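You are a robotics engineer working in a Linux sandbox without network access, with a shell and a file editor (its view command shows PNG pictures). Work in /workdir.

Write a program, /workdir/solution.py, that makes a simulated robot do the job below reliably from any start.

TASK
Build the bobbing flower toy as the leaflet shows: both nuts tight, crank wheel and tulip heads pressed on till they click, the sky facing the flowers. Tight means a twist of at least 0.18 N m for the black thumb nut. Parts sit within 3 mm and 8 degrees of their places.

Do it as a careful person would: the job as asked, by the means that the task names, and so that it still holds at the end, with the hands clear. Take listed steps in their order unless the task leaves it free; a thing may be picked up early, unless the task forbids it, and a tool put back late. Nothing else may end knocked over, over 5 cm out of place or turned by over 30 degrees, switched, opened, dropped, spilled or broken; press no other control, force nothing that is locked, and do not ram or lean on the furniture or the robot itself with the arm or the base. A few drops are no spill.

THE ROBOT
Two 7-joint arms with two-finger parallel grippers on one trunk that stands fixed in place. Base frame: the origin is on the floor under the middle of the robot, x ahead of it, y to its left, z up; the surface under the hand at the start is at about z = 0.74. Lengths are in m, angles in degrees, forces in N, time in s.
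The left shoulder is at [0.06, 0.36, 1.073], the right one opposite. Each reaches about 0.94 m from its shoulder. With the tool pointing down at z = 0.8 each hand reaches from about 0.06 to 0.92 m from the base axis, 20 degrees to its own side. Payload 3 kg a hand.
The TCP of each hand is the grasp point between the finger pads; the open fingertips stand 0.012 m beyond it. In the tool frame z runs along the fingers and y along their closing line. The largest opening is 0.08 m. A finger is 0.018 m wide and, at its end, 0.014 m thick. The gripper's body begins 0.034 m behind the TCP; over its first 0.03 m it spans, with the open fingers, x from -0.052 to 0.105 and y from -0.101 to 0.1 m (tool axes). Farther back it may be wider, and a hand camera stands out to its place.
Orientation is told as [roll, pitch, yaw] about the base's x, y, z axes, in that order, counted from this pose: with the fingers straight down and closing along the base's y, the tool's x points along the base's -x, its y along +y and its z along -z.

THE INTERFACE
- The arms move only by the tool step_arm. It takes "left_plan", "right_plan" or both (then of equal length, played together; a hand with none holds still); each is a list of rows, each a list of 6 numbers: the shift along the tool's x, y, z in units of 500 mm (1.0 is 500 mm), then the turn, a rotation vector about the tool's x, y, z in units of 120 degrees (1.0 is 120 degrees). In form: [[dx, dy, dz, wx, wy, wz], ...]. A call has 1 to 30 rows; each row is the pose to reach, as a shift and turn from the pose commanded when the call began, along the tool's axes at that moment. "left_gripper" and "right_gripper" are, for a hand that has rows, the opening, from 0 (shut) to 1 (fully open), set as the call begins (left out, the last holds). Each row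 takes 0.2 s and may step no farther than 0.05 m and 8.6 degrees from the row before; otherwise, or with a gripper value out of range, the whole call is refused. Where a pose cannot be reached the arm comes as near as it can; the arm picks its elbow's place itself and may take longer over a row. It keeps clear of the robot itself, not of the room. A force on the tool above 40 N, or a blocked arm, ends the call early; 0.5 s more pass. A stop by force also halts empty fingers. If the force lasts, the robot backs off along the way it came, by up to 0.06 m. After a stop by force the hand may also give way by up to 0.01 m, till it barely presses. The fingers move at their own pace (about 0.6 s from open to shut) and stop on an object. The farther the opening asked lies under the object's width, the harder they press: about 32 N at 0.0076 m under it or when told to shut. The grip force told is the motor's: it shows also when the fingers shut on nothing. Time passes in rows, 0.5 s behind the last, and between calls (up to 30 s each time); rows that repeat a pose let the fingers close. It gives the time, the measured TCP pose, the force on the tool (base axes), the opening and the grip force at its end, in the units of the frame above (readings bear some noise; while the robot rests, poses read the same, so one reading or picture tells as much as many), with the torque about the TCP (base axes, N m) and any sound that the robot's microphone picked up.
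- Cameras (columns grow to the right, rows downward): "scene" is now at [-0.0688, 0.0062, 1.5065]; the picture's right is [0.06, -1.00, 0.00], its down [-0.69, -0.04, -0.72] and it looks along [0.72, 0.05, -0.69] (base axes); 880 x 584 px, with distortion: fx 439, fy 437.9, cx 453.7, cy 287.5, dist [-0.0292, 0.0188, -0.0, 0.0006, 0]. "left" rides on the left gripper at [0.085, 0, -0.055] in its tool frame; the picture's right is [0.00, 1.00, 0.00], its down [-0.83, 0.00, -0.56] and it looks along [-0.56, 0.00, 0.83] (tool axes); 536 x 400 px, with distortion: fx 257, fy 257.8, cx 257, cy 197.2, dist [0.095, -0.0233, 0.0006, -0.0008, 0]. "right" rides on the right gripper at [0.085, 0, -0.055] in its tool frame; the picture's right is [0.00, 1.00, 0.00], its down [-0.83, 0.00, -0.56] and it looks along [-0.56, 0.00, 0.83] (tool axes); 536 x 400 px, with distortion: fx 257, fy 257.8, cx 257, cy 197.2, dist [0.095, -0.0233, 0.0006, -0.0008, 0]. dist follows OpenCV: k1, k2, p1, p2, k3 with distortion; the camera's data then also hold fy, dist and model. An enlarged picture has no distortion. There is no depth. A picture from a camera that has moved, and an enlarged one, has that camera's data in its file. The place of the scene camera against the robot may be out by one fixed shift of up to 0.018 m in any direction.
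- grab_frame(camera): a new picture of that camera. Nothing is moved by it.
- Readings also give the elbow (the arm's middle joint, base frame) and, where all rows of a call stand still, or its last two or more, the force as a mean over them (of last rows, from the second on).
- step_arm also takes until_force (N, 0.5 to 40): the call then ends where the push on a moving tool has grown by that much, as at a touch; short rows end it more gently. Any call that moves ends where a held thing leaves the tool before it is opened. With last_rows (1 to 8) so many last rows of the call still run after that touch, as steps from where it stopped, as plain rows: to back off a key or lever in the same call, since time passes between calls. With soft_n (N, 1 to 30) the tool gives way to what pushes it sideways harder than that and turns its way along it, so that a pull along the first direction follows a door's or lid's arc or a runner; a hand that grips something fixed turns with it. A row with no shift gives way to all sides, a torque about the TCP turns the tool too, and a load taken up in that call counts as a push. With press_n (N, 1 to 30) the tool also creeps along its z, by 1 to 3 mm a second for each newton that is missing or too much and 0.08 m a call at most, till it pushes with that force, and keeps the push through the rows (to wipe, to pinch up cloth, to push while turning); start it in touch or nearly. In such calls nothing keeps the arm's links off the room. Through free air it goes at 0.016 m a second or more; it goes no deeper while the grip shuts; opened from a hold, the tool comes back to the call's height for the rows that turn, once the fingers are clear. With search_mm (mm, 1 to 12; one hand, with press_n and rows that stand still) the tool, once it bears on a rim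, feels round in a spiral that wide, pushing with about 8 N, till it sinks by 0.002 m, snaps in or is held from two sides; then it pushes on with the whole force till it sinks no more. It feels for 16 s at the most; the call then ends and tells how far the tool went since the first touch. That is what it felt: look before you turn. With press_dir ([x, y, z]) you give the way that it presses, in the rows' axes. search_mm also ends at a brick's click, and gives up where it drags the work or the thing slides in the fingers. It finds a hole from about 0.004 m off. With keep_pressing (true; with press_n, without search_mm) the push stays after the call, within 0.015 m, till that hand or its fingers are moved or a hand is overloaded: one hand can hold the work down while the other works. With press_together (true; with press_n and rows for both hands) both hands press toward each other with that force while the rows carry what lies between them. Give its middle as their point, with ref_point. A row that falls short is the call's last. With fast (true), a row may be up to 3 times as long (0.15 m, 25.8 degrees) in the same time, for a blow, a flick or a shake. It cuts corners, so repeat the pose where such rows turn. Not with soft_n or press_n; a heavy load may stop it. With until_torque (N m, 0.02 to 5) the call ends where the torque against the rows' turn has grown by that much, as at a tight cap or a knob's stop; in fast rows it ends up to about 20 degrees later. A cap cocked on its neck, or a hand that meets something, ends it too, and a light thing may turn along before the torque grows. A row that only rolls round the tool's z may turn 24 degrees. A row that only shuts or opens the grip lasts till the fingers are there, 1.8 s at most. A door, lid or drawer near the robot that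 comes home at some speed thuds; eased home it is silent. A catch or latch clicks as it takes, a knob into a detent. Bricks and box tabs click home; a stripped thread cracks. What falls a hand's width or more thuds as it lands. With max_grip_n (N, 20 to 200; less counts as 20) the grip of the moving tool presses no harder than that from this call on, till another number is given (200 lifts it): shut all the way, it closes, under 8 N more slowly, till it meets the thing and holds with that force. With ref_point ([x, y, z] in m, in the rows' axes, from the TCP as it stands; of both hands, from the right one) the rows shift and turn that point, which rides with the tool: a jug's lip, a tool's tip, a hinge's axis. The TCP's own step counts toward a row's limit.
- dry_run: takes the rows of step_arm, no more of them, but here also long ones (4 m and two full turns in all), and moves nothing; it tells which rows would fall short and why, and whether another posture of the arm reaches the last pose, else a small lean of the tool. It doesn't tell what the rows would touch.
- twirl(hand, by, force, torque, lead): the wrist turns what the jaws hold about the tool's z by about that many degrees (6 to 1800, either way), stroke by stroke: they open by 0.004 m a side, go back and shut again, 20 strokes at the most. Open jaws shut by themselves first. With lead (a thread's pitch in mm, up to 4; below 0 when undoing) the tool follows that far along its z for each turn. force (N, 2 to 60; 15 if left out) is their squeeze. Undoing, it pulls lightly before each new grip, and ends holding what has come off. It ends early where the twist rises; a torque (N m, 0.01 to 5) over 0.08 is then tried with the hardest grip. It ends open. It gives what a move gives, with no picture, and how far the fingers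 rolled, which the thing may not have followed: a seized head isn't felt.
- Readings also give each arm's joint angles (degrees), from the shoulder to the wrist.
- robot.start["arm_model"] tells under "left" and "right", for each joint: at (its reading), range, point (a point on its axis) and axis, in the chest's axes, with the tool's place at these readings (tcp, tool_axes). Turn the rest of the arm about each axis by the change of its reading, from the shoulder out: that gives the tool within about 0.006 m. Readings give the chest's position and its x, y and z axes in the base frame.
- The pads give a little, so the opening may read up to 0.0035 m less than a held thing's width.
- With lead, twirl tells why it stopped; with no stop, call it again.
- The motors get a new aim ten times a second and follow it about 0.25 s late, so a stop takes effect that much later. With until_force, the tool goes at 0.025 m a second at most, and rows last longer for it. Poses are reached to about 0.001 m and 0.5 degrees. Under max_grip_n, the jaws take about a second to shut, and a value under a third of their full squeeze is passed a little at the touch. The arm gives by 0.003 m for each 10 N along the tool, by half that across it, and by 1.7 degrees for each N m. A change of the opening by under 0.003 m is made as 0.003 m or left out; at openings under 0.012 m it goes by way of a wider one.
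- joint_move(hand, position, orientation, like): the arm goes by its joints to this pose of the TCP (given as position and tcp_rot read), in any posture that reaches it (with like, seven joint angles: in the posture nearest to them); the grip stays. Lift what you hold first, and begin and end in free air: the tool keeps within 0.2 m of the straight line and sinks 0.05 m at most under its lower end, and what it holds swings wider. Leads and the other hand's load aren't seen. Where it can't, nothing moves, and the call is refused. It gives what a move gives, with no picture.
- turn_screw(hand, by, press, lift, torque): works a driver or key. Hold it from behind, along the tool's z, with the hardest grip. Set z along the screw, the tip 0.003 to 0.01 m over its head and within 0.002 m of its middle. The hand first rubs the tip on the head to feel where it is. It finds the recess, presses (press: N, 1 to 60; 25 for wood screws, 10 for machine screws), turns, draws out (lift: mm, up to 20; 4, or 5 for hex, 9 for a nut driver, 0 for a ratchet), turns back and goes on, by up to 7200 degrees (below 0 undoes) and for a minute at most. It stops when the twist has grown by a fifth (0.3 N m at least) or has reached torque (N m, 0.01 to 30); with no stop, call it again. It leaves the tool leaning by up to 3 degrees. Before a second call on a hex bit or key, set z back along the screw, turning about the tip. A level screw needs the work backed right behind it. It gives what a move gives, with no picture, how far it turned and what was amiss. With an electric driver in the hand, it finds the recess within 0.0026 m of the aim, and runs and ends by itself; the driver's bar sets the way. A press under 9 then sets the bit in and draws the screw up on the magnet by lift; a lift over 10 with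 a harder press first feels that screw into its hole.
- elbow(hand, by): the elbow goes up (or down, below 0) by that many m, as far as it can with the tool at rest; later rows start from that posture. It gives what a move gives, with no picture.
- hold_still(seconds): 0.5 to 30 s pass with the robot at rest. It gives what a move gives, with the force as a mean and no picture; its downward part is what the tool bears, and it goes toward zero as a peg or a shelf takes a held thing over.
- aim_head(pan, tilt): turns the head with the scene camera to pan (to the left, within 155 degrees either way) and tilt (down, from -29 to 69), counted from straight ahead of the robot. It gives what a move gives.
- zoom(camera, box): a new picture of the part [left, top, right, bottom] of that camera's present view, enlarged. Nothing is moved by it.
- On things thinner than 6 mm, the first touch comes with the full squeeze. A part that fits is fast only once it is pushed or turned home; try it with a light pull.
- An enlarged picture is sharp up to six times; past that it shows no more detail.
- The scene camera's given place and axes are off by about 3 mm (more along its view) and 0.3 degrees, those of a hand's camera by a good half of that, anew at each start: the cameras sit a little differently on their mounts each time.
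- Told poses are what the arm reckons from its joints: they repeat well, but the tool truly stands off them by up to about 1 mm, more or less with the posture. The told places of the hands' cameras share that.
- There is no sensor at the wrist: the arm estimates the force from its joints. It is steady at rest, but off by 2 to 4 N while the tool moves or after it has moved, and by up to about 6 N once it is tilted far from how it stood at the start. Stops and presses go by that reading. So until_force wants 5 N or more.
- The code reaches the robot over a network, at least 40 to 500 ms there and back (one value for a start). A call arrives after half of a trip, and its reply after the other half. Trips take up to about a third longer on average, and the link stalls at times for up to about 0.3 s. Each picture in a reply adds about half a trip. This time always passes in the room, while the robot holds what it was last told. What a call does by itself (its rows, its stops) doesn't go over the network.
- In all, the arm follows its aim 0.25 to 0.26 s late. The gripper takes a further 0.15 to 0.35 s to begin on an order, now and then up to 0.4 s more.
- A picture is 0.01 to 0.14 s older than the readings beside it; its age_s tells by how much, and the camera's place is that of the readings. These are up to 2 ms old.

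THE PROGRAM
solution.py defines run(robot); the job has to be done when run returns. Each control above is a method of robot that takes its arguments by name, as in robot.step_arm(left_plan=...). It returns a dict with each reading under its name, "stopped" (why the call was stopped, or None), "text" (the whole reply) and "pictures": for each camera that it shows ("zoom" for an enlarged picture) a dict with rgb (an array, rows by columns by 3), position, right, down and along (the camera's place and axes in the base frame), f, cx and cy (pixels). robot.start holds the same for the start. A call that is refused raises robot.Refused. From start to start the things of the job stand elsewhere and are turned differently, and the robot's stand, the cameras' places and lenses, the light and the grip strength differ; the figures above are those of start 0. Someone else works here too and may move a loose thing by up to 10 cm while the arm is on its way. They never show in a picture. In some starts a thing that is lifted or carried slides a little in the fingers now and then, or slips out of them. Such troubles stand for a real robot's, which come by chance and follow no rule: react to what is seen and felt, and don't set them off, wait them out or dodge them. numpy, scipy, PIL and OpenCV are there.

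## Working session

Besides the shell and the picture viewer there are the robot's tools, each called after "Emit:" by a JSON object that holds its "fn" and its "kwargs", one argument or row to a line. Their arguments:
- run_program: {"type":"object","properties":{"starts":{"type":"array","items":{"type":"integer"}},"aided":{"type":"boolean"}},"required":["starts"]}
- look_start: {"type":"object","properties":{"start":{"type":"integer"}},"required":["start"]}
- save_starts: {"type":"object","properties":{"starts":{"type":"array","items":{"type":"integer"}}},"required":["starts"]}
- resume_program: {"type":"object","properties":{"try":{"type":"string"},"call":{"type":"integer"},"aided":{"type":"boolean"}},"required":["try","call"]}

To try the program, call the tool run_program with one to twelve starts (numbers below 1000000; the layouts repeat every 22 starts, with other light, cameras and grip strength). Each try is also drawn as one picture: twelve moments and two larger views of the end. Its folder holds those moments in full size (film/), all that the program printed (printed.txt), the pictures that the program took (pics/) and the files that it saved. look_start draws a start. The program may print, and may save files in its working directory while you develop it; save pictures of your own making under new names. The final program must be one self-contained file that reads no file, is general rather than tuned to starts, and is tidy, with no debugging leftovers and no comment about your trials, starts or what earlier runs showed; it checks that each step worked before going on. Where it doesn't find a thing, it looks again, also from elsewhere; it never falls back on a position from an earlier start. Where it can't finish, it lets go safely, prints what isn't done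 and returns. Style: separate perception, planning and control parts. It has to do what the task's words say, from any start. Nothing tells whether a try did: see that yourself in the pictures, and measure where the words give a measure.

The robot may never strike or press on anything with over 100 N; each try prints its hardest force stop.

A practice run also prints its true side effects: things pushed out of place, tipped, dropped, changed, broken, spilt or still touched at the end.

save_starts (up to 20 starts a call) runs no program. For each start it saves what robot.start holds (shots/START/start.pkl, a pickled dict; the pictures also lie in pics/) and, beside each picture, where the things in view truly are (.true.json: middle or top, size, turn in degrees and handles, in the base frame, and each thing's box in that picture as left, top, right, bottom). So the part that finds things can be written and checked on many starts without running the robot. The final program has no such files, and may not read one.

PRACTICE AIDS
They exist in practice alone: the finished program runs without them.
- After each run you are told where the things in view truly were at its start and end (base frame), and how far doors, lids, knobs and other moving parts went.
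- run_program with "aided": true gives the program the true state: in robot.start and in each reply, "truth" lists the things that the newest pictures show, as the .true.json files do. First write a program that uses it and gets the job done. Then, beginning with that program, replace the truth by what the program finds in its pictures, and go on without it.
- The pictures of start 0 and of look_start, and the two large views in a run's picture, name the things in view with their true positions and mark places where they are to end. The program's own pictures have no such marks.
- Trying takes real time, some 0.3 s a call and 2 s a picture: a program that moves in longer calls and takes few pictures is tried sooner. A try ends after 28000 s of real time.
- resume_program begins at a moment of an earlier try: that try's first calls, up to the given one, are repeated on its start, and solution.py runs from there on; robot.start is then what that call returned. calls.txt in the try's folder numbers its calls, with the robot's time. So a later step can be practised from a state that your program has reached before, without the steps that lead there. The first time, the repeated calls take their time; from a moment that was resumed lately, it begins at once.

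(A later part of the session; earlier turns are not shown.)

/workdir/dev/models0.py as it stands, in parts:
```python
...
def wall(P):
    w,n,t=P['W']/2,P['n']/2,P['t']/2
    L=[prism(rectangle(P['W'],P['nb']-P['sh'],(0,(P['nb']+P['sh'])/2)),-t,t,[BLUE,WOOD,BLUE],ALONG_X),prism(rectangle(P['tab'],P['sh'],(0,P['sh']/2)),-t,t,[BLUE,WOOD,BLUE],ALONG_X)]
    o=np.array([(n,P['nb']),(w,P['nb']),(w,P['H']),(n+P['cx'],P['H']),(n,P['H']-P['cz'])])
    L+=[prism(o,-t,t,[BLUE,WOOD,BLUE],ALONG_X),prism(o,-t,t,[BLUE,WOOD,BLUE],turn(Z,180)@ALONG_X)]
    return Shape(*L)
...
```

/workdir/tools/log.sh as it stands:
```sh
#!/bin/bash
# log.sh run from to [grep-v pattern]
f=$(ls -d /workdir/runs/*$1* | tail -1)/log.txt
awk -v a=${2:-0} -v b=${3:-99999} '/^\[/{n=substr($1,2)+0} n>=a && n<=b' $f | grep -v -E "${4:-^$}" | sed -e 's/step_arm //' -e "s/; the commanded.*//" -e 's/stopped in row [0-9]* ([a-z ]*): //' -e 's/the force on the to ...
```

```bash
cd /workdir && W=200 tools/log.sh 045_start212 225 227 | grep -E "nut" | head -14; W=200 tools/log.sh 045_start211 97 112 | grep -E "fit.*deck"; cat src/20_shapes.py
```

```text
[226] fit [226] nut s0.84 n25 d[-2.4 -2.4 -0. -0. -0. 6.4] {}
[226] fit [226] nut s0.79 n24 d[-5.3 -2. -0. 0. -0. 0.4] {}
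[226] install nut
[226] misfit nut out -103.8 beside 130.2 askew 0.1
[226] plan nut
[226] give_room nut
[226] !! plan no hand can bring the nut to its place
[226] !! install no hand can bring the nut to its place
[226] PRINT Trouble: no hand can bring the nut to its place.
[227] fit [227] nut s0.78 n23 d[ 0.1 -0. 0. 0. -0. 0.3] {}
[227] install nut
[227] misfit nut out -103.7 beside 130.3 askew 0.1
[227] plan nut
[227] give_room nut
[101] fit [101] deck s0.08 n269 d[ 1.3 0.2 -0. 0. -0. 2.7] {}
[101] fit [101] deck s0.69 n268 d[ 1.2 1.6 -0. -0.1 -0. -0.8] {}
[101] fit [101] deck s0.49 n293 d[ 1.6 -5.2 -0.2 -0. 0. -0.8] {}
[104] fit [104] deck s0.68 n237 d[ 1.2 0.8 -0. 0. 0. -0.1] {}
[104] fit [104] deck s0.67 n237 d[ 1.2 0.8 -0. 0. 0. -0.1] {}
[104] misfit deck out -92.1 beside 222.9 askew 5.5
[107] fit [107] deck s0.69 n267 d[-1.3 -0.9 0.1 -0.1 -0. 0.1] {}
[107] fit [107] deck s0.69 n267 d[-1.3 -0.9 0.1 -0.1 -0. 0.1] {}
[110] fit [110] deck s0.92 n251 d[-0. -0.1 0.1 0. 0. -0. ] {}


# ======================================================================================================
# Shapes
# ======================================================================================================

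CLOTH, WOOD, DARK, GREEN, LIME, BLUE, ORANGE, RED, YELLOW, PURPLE, WHITE, AZURE, PLAIN = range(13)


class Loft:
    """A surface spanned by rings of equally many points (mm), with one paint for each band between two rings."""

    def __init__(self, rings, paints, place=None, inlay=False):
        rings = np.asarray(rings, float) * MM
        if place is not None:
            rings = apply(place, rings)
        bands, n = len(rings) - 1, rings.shape[1]
        ahead = np.roll(rings, -1, axis=1)
        self.quads = np.stack([rings[:-1], ahead[:-1], ahead[1:], rings[1:]], axis=2).reshape(-1, 4, 3)
        self.paint = np.repeat(np.broadcast_to(paints, bands), n)
        self.inlay = inlay
        face = np.arange(bands * n).reshape(bands, n)
        rimmed = np.vstack([-np.ones((1, n), int), face, -np.ones((1, n), int)])
        self.edges = np.vstack([np.stack([rings, ahead], axis=2).reshape(-1, 2, 3),
                                np.stack([rings[:-1], rings[1:]], axis=2).reshape(-1, 2, 3)])
        self.sides = np.vstack([np.stack([rimmed[:-1], rimmed[1:]], axis=2).reshape(-1, 2),
                                np.stack([np.roll(face, 1, axis=1), face], axis=2).reshape(-1, 2)])

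    def moved(self, T):
        twin = copy.copy(self)
        twin.quads, twin.edges = apply(T, self.quads), apply(T, self.edges)
        return twin


class Shape:
    """Several lofts as one rigid thing: faces and edges to look for, boxes and points to keep clear of."""

    def __init__(self, *lofts):
        self.lofts = lofts
        firsts = np.cumsum([0] + [len(loft.quads) for loft in lofts])
        self.quads = np.vstack([loft.quads for loft in lofts])
        self.paint = np.concatenate([loft.paint for loft in lofts])
        self.inlay = np.concatenate([np.full(len(loft.quads), loft.inlay) for loft in lofts])
        across = np.cross(self.quads[:, 2] - self.quads[:, 0], self.quads[:, 3] - self.quads[:, 1])
        self.normal, self.areas = unit(across), np.linalg.norm(across, axis=1) / 2
        self.centre = self.quads.mean(axis=1)
        self.edges = np.vstack([loft.edges for loft in lofts])
        self.sides = np.vstack([np.where(loft.sides < 0, -1, loft.sides + first)
                                for loft, first in zip(lofts, firsts)])
        solid = [loft.quads.reshape(-1, 3) for loft in lofts if not loft.inlay]
        self.boxes = np.array([[points.min(axis=0), points.max(axis=0)] for points in solid])
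        self.corners = grid(*zip(self.boxes[:, 0].min(axis=0), self.boxes[:, 1].max(axis=0)))
        self.middle = self.corners.mean(axis=0)
        self.radius = norm(self.corners[0] - self.middle)
        self._cloud = None

    @property
    def cloud(self):
        """Points on the surface, about 3 mm apart."""
        if self._cloud is None:
            patches = []
            for a, b, c, d in self.quads[~self.inlay]:
                s = np.linspace(0, 1, 2 + int(max(norm(b - a), norm(c - d)) / 0.003))[:, None, None]
                t = np.linspace(0, 1, 2 + int(max(norm(d - a), norm(c - b)) / 0.003))[None, :, None]
                patches.append(((a + (b - a) * s) * (1 - t) + (d + (c - d) * s) * t).reshape(-1, 3))
            points = np.vstack(patches)
            outermost_first = points[np.argsort(-np.linalg.norm(points - self.middle, axis=1))]
            kept = np.unique(np.round(outermost_first / 0.003).astype(int), axis=0, return_index=True)[1]
            self._cloud = outermost_first[kept]
        return self._cloud


def joined(placed):
    return Shape(*[loft.moved(T) for shape, T in placed for loft in shape.lofts])


def ring(outline, z):
    outline = np.asarray(outline, float)
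    return np.column_stack([outline, np.broadcast_to(z, len(outline))])


def circle(radius, n=24, centre=(0, 0)):
    a = np.arange(n) * 2 * np.pi / n
    radius = np.asarray(radius, float) * 2 / (1 + np.cos(np.pi / n))
    return np.column_stack([radius * np.cos(a), radius * np.sin(a)]) + centre


def rectangle(length, width, centre=(0, 0), rounding=0.0):
    arc = np.radians([0, 30, 60, 90] if rounding else [0])
    points = [(sx * (length / 2 - rounding) + rounding * np.cos(a + k * np.pi / 2),
               sy * (width / 2 - rounding) + rounding * np.sin(a + k * np.pi / 2))
              for k, (sx, sy) in enumerate([(1, 1), (-1, 1), (-1, -1), (1, -1)]) for a in arc]
    return np.array(points) + centre


def prism(outline, low, high, paints, place=None):
    """A star-shaped, counter-clockwise outline drawn out along z; paints are for bottom, side and top."""
    hub = np.broadcast_to(np.mean(outline, axis=0), np.shape(outline))
    return Loft([ring(hub, low), ring(outline, low), ring(outline, high), ring(hub, high)], paints, place)


def lathe(profile, paints, place=None, n=24):
    """A body of revolution from (radius, z) pairs that run outward along the bottom, up, and back in."""
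    return Loft([ring(circle(r, n), z) for r, z in profile], paints, place)


def lobed(profile, paints, lobes):
    """A body of revolution from (radius, depth of its lobes, z) triples."""
    wave = np.cos(np.arange(6 * lobes) * np.pi / 3)
    return Loft([ring(circle(r + depth * wave, len(wave)), z) for r, depth, z in profile], paints)


def inlay(outline, z, paint, place=None):
    """A patch, such as the mouth of a hole, that shows through the face just above it."""
    hub = np.broadcast_to(np.mean(outline, axis=0), np.shape(outline))
    return Loft([ring(outline, z), ring(hub, z)], paint, place, inlay=True)


ALONG_X = turn(Y, 90) @ turn(Z, 90)   # takes an outline's x, y to y, z and draws it out along x
UPRIGHT = turn(X, 90)                 # takes an outline's x, y to x, z and draws it out along -y
SIDES = (-1, 1)
HALF_TURN = turn(Z, 180)
STUDS, PITCH = ((-92, -20), (92, 20)), 1.0


def base_shape():
    mouths = [rectangle(12.5, 40.8, (115 * side, 0)) for side in SIDES]
    mouths += [rectangle(60.8, 6.7, (30, -50)), rectangle(90.8, 6.7, (0, 52)), circle(4.15, 12, (-85, -48))]
    studs = [lathe([(3, 20), (3, 85), (3, 115.5), (1.8, 117), (0, 117)], [PLAIN, WHITE, WHITE, WHITE],
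                   at_mm(*stud, 0), 12) for stud in STUDS]
    return Shape(prism(rectangle(289.6, 131.6, rounding=5), 0, 20, WOOD), *studs,
                 *[inlay(mouth, 19.1, DARK) for mouth in mouths])


def wall_shape():
    prong = np.array([(5.8, 48.6), (27.6, 48.6), (27.6, 85.6), (9.2, 85.6), (5.8, 80)])
    outlines = [rectangle(55.2, 34.2, (0, 31.5)), rectangle(39.2, 14, (0, 7.4)), prong, prong[::-1] * (-1, 1)]
    return Shape(*[prism(outline, -6, 6, [BLUE, WOOD, BLUE], ALONG_X) for outline in outlines])


def camshaft_shape():
    shaft = lathe([(0, -126.5), (4, -126.5), (5, -125.5), (5, 139.5), (4, 140.5), (0, 140.5)], WOOD, ALONG_X, 16)
    collars = [lathe([(0, -2.1), (8.7, -2.1), (8.7, 2.1), (0, 2.1)], WOOD, at_mm(105.6 * side, 0, 0) @ ALONG_X, 16)
               for side in SIDES]
    cams = [lathe([(0, -8.1), (16.1, -8.1), (16.9, -7.3), (16.9, 7.3), (16.1, 8.1), (0, 8.1)], ORANGE,
                  turn(X, -120 * k) @ at_mm(52 * k, 0, 5) @ ALONG_X) for k in (-1, 0, 1)]
    return Shape(shaft, *collars, *cams)


def deck_shape():
    bushes = [lathe([(9, 12), (9, 25.3), (8.2, 26.1), (6, 26.1), (4.2, 24.3), (4.2, 12), (0, 12)],
                    [WOOD] * 4 + [DARK] * 2, at_mm(52 * k, 0, 0), 20) for k in (-1, 0, 1)]
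    holes = [inlay(circle(3.3, 12, stud), 12, DARK) for stud in STUDS]
    return Shape(prism(rectangle(255.6, 55.7, rounding=4.7), 0, 12, [WOOD, WOOD, GREEN]), *bushes, *holes)


def nut_shape():
    return Shape(lobed([(3.3, 0, 0), (4.9, 0, 0), (11.5, 0.7, 0), (13.1, 0.7, 1.5), (13.1, 0.7, 14.5), (11.5, 0.7, 16),
                        (4.9, 0, 16), (3.3, 0, 16), (3.3, 0, 0)], [WOOD] + [DARK] * 5 + [WOOD, PLAIN], 8))


def crank_shape():
    corners = np.radians(22.5 + 45 * np.arange(8))
    return Shape(prism(26.05 * np.column_stack([np.cos(corners), np.sin(corners)]), 0, 17.5, RED, ALONG_X),
                 lathe([(5.8, 17.5), (5.8, 38), (4.6, 39.2), (0, 39.2)], WOOD, at_mm(0, 0, 14.3) @ ALONG_X, 16))


def stem_shape(length):
    return Shape(lathe([(0, 0), (2.9, 0), (3.85, 1), (3.85, length - 0.7), (2.9, length + 0.3), (0, length + 0.3)],
                       GREEN, n=16),
                 lathe([(0, -3), (7.25, -3), (7.25, 0), (0, 0)], GREEN, at_mm(0, 0, length - 44), 16))


def leaf_shape():
    edge = [(7, 5.6), (11, 6.9), (15, 7), (19, 5.6), (22, 3.3)]
    blade = [(x, -y) for x, y in edge] + [(24.2, 0)] + edge[::-1]
    hub = lathe([(4.3, 0), (8.9, 0), (8.9, 14.3), (8.2, 15), (4.3, 15), (4.3, 0)], [LIME] * 4 + [PLAIN])
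    return Shape(hub, prism(blade, 0, 3.5, LIME), prism(blade, 0, 3.5, LIME, HALF_TURN))


def tulip_shape(paint):
    return Shape(lobed([(0, 0, 0), (9.5, 0, 0), (15.6, 0.1, 6), (17.1, 0.2, 12), (16.8, 0.4, 22), (14.1, 1.5, 30),
                        (11.9, 1.5, 30), (9, 0, 18), (0, 0, 18)], [paint] * 6 + [PLAIN] * 2, 5))


def toadstool_shape():
    return Shape(lathe([(0, 0), (3, 0), (4, 1), (4, 14), (6.9, 14), (6.9, 31.8), (0, 31.8)], WHITE, n=16),
                 lathe([(0, 31.8), (15.6, 31.8), (16.8, 34), (15.7, 39.6), (12.6, 43.7), (9.8, 46.6), (4, 48.3), (0, 48.7)], RED))


def fence_shape():
    picket = np.array([(-6, 20), (6, 20), (6, 45.3), (0, 53.7), (-6, 45.3)])
    outlines = [rectangle(132, 14.8, (0, 21.4)), rectangle(60, 14, (0, 7))] + [picket + (20 * k, 0) for k in range(-3, 4)]
    return Shape(*[prism(outline, -3, 3, WHITE, UPRIGHT) for outline in outlines])


def sky_shape():
    a = np.linspace(1.08, -1.08, 15)
    arch = np.vstack([[(-94.7, 90), (94.7, 90)], np.column_stack([107.4 * np.sin(a), 99.2 + 107.7 * np.cos(a)])])
    panels = [(arch, AZURE), (rectangle(189.4, 30, (0, 75)), PLAIN), (rectangle(189.4, 46, (0, 37)), LIME),
              (rectangle(90, 14, (0, 7)), LIME)]
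    return Shape(*[prism(outline, -3, 3, [WOOD, WOOD, paint], UPRIGHT) for outline, paint in panels],
                 inlay(circle(21.1, 24, (43.7, 155)), 3, YELLOW, UPRIGHT))


def block_shape(length, width, height, centre=(0, 0)):
    return Shape(prism(rectangle(length, width, centre, 4), 0, height, WOOD))


def cradle_shape():
    posts = [prism(rectangle(10, 14, (82 * u, 13 * v)), 0, 41, WOOD) for u in SIDES for v in SIDES]
    return Shape(prism(rectangle(188.5, 43, rounding=3), 0, 9, WOOD), *posts)


def leaflet_shape():
    return Shape(*[prism(rectangle(420, high - low, (0, (high + low) / 2)), -1, 1, paint, turn(X, -30) @ UPRIGHT)
                   for low, high, paint in ((0, 100, WHITE), (100, 297, PLAIN))])


def finger_shape():
    """One finger as its own camera sees it, with its pad's face at y = 0."""
    def block(upper, lower, paint):
        rings = [ring([(x - 0.45, near), (x - 0.45, far), (-x - 0.45, far), (-x - 0.45, near)], z)
                 for z, near, far, x in (upper, lower)]
        return Loft([rings[0] * 0 + rings[0].mean(axis=0), *rings, rings[1] * 0 + rings[1].mean(axis=0)], paint)

    return Shape(block((-5.25, -0.3, 3, 9.15), (9.6, -0.3, 3, 9), PLAIN),
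                 block((-5.25, 3, 9.43, 9.15), (9.6, 3, 9.45, 9), DARK),
                 block((-5.25, 9.43, 14.44, 9.15), (9.6, 9.45, 14.3, 9), WHITE),
                 block((-26, 16, 26, 10.5), (-5.25, 8.4, 15.4, 9.45), PLAIN))


# The hand behind its fingers, as boxes in the tool frame: x from, to, y from, to, z from, to.
HAND_BOXES = MM * np.array([(-20, 20, -101, 101, -64, -34), (-24, 24, -104, 104, -112, -64),
                            (-53, -20, -17, 17, -82, -44), (74, 109, -13, 13, -84, -49), (24, 80, -7, 7, -100, -70),
                            (-46, 46, -46, 46, -250, -108), (0, 75, -92, 92, -152, -113)]
                           ).reshape(-1, 3, 2).transpose(0, 2, 1)
FINGER_BOXES = MM * np.array([(-9, 9, 0, 14.5, -5, 12), (-9.5, 9.5, 8, 19, -12, -5), (-10, 10, 10, 23, -18, -12),
                              (-10.5, 10.5, 10, 26.5, -30, -18), (-10.5, 10.5, 0, 26.5, -34, -30)]
                             ).reshape(-1, 3, 2).transpose(0, 2, 1)
FINGER = finger_shape()
LIMB = Shape(lathe([(0, -70), (50, -55), (72, -10), (72, 370), (55, 425), (0, 445)], PLAIN, n=8))
HAND = Shape(*[prism(rectangle(*(high - low)[:2], (high + low)[:2] / 2), low[2], high[2], PLAIN)
               for low, high in HAND_BOXES / MM])
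```

```bash
cd /workdir && cp -r src dev/src_045 && cat src/10_geometry.py tools/sub.py
```

```text
"""Builds the bobbing flower toy as its leaflet shows.

The file has six parts: geometry, the shapes of the things, perception, planning, control and the job.
Poses are 4 x 4 matrices in the robot's base frame, in metres; shapes are written in millimetres.
"""
import copy
import itertools

import cv2
import numpy as np
from scipy.spatial import cKDTree
from scipy.spatial.transform import Rotation

# ======================================================================================================
# Geometry
# ======================================================================================================

MM = 0.001
X, Y, Z = np.eye(3)
TABLE = 0.74


def unit(v):
    v = np.asarray(v, float)
    return v / np.maximum(np.linalg.norm(v, axis=-1, keepdims=True), 1e-12)


def norm(v):
    return float(np.linalg.norm(v))


def wrap(angle):
    return (angle + 180.0) % 360.0 - 180.0


def angle_between(a, b):
    return float(np.degrees(np.arccos(np.clip(unit(a) @ unit(b), -1, 1))))


def heading(v):
    return float(np.degrees(np.arctan2(v[1], v[0])))


def shift(*offset):
    T = np.eye(4)
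    T[:3, 3] = np.ravel(offset)
    return T


def turn(axis, degrees):
    """A turn about an axis through the origin."""
    T = np.eye(4)
    T[:3, :3] = cv2.Rodrigues(unit(axis) * np.radians(degrees))[0]
    return T


def turn_about(point, rotation):
    """The same turn, about a point."""
    return shift(point) @ rotation @ shift(-np.asarray(point))


def turn_onto(a, b):
    """The smallest turn that takes the direction a to the direction b."""
    axis = np.cross(a, b)
    if norm(axis) < 1e-9:
        axis = np.cross(a, X if abs(unit(a)[0]) < 0.9 else Y)
    return turn(axis, angle_between(a, b))


def turn_vector(T):
    """The rotation vector of a pose, in degrees."""
    return Rotation.from_matrix(T[:3, :3]).as_rotvec(degrees=True)


def twist(six):
    """The pose for a shift and a rotation vector in radians."""
    return shift(six[:3]) @ turn(six[3:], np.degrees(norm(six[3:])))


def inverse(T):
    out = np.eye(4)
    out[:3, :3] = T[:3, :3].T
    out[:3, 3] = -T[:3, :3].T @ T[:3, 3]
    return out


def between(a, b, share):
    """The pose that lies at that share of the way from a to b."""
    change = inverse(a) @ b
    return a @ twist(share * np.append(at(change), np.radians(turn_vector(change))))


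def apply(T, points):
    return np.asarray(points, float) @ T[:3, :3].T + T[:3, 3]


def at(T):
    return T[:3, 3].copy()


def at_mm(x, y, z):
    return shift(x * MM, y * MM, z * MM)


def grid(*axes):
    return np.array(list(itertools.product(*axes)), float)


def steps(low, high, step):
    return np.linspace(low, high, int(round((high - low) / step)) + 1)
def sub(p,*pairs):
    import glob
    p=glob.glob(f'/workdir/src/{p}*.py')[0] if p.isdigit() else p
    s=open(p).read()
    for a,b in pairs:
        assert s.count(a)==1,(p,a,s.count(a)); s=s.replace(a,b)
    open(p,'w').write(s)
def between(p,a,b,new):
    import glob
    p=glob.glob(f'/workdir/src/{p}*.py')[0] if p.isdigit() else p
    s=open(p).read(); assert s.count(a)==1,(a,s.count(a)); i=s.index(a); j=s.index(b,i) if b else len(s)
    open(p,'w').write(s[:i]+new+s[j:])
```

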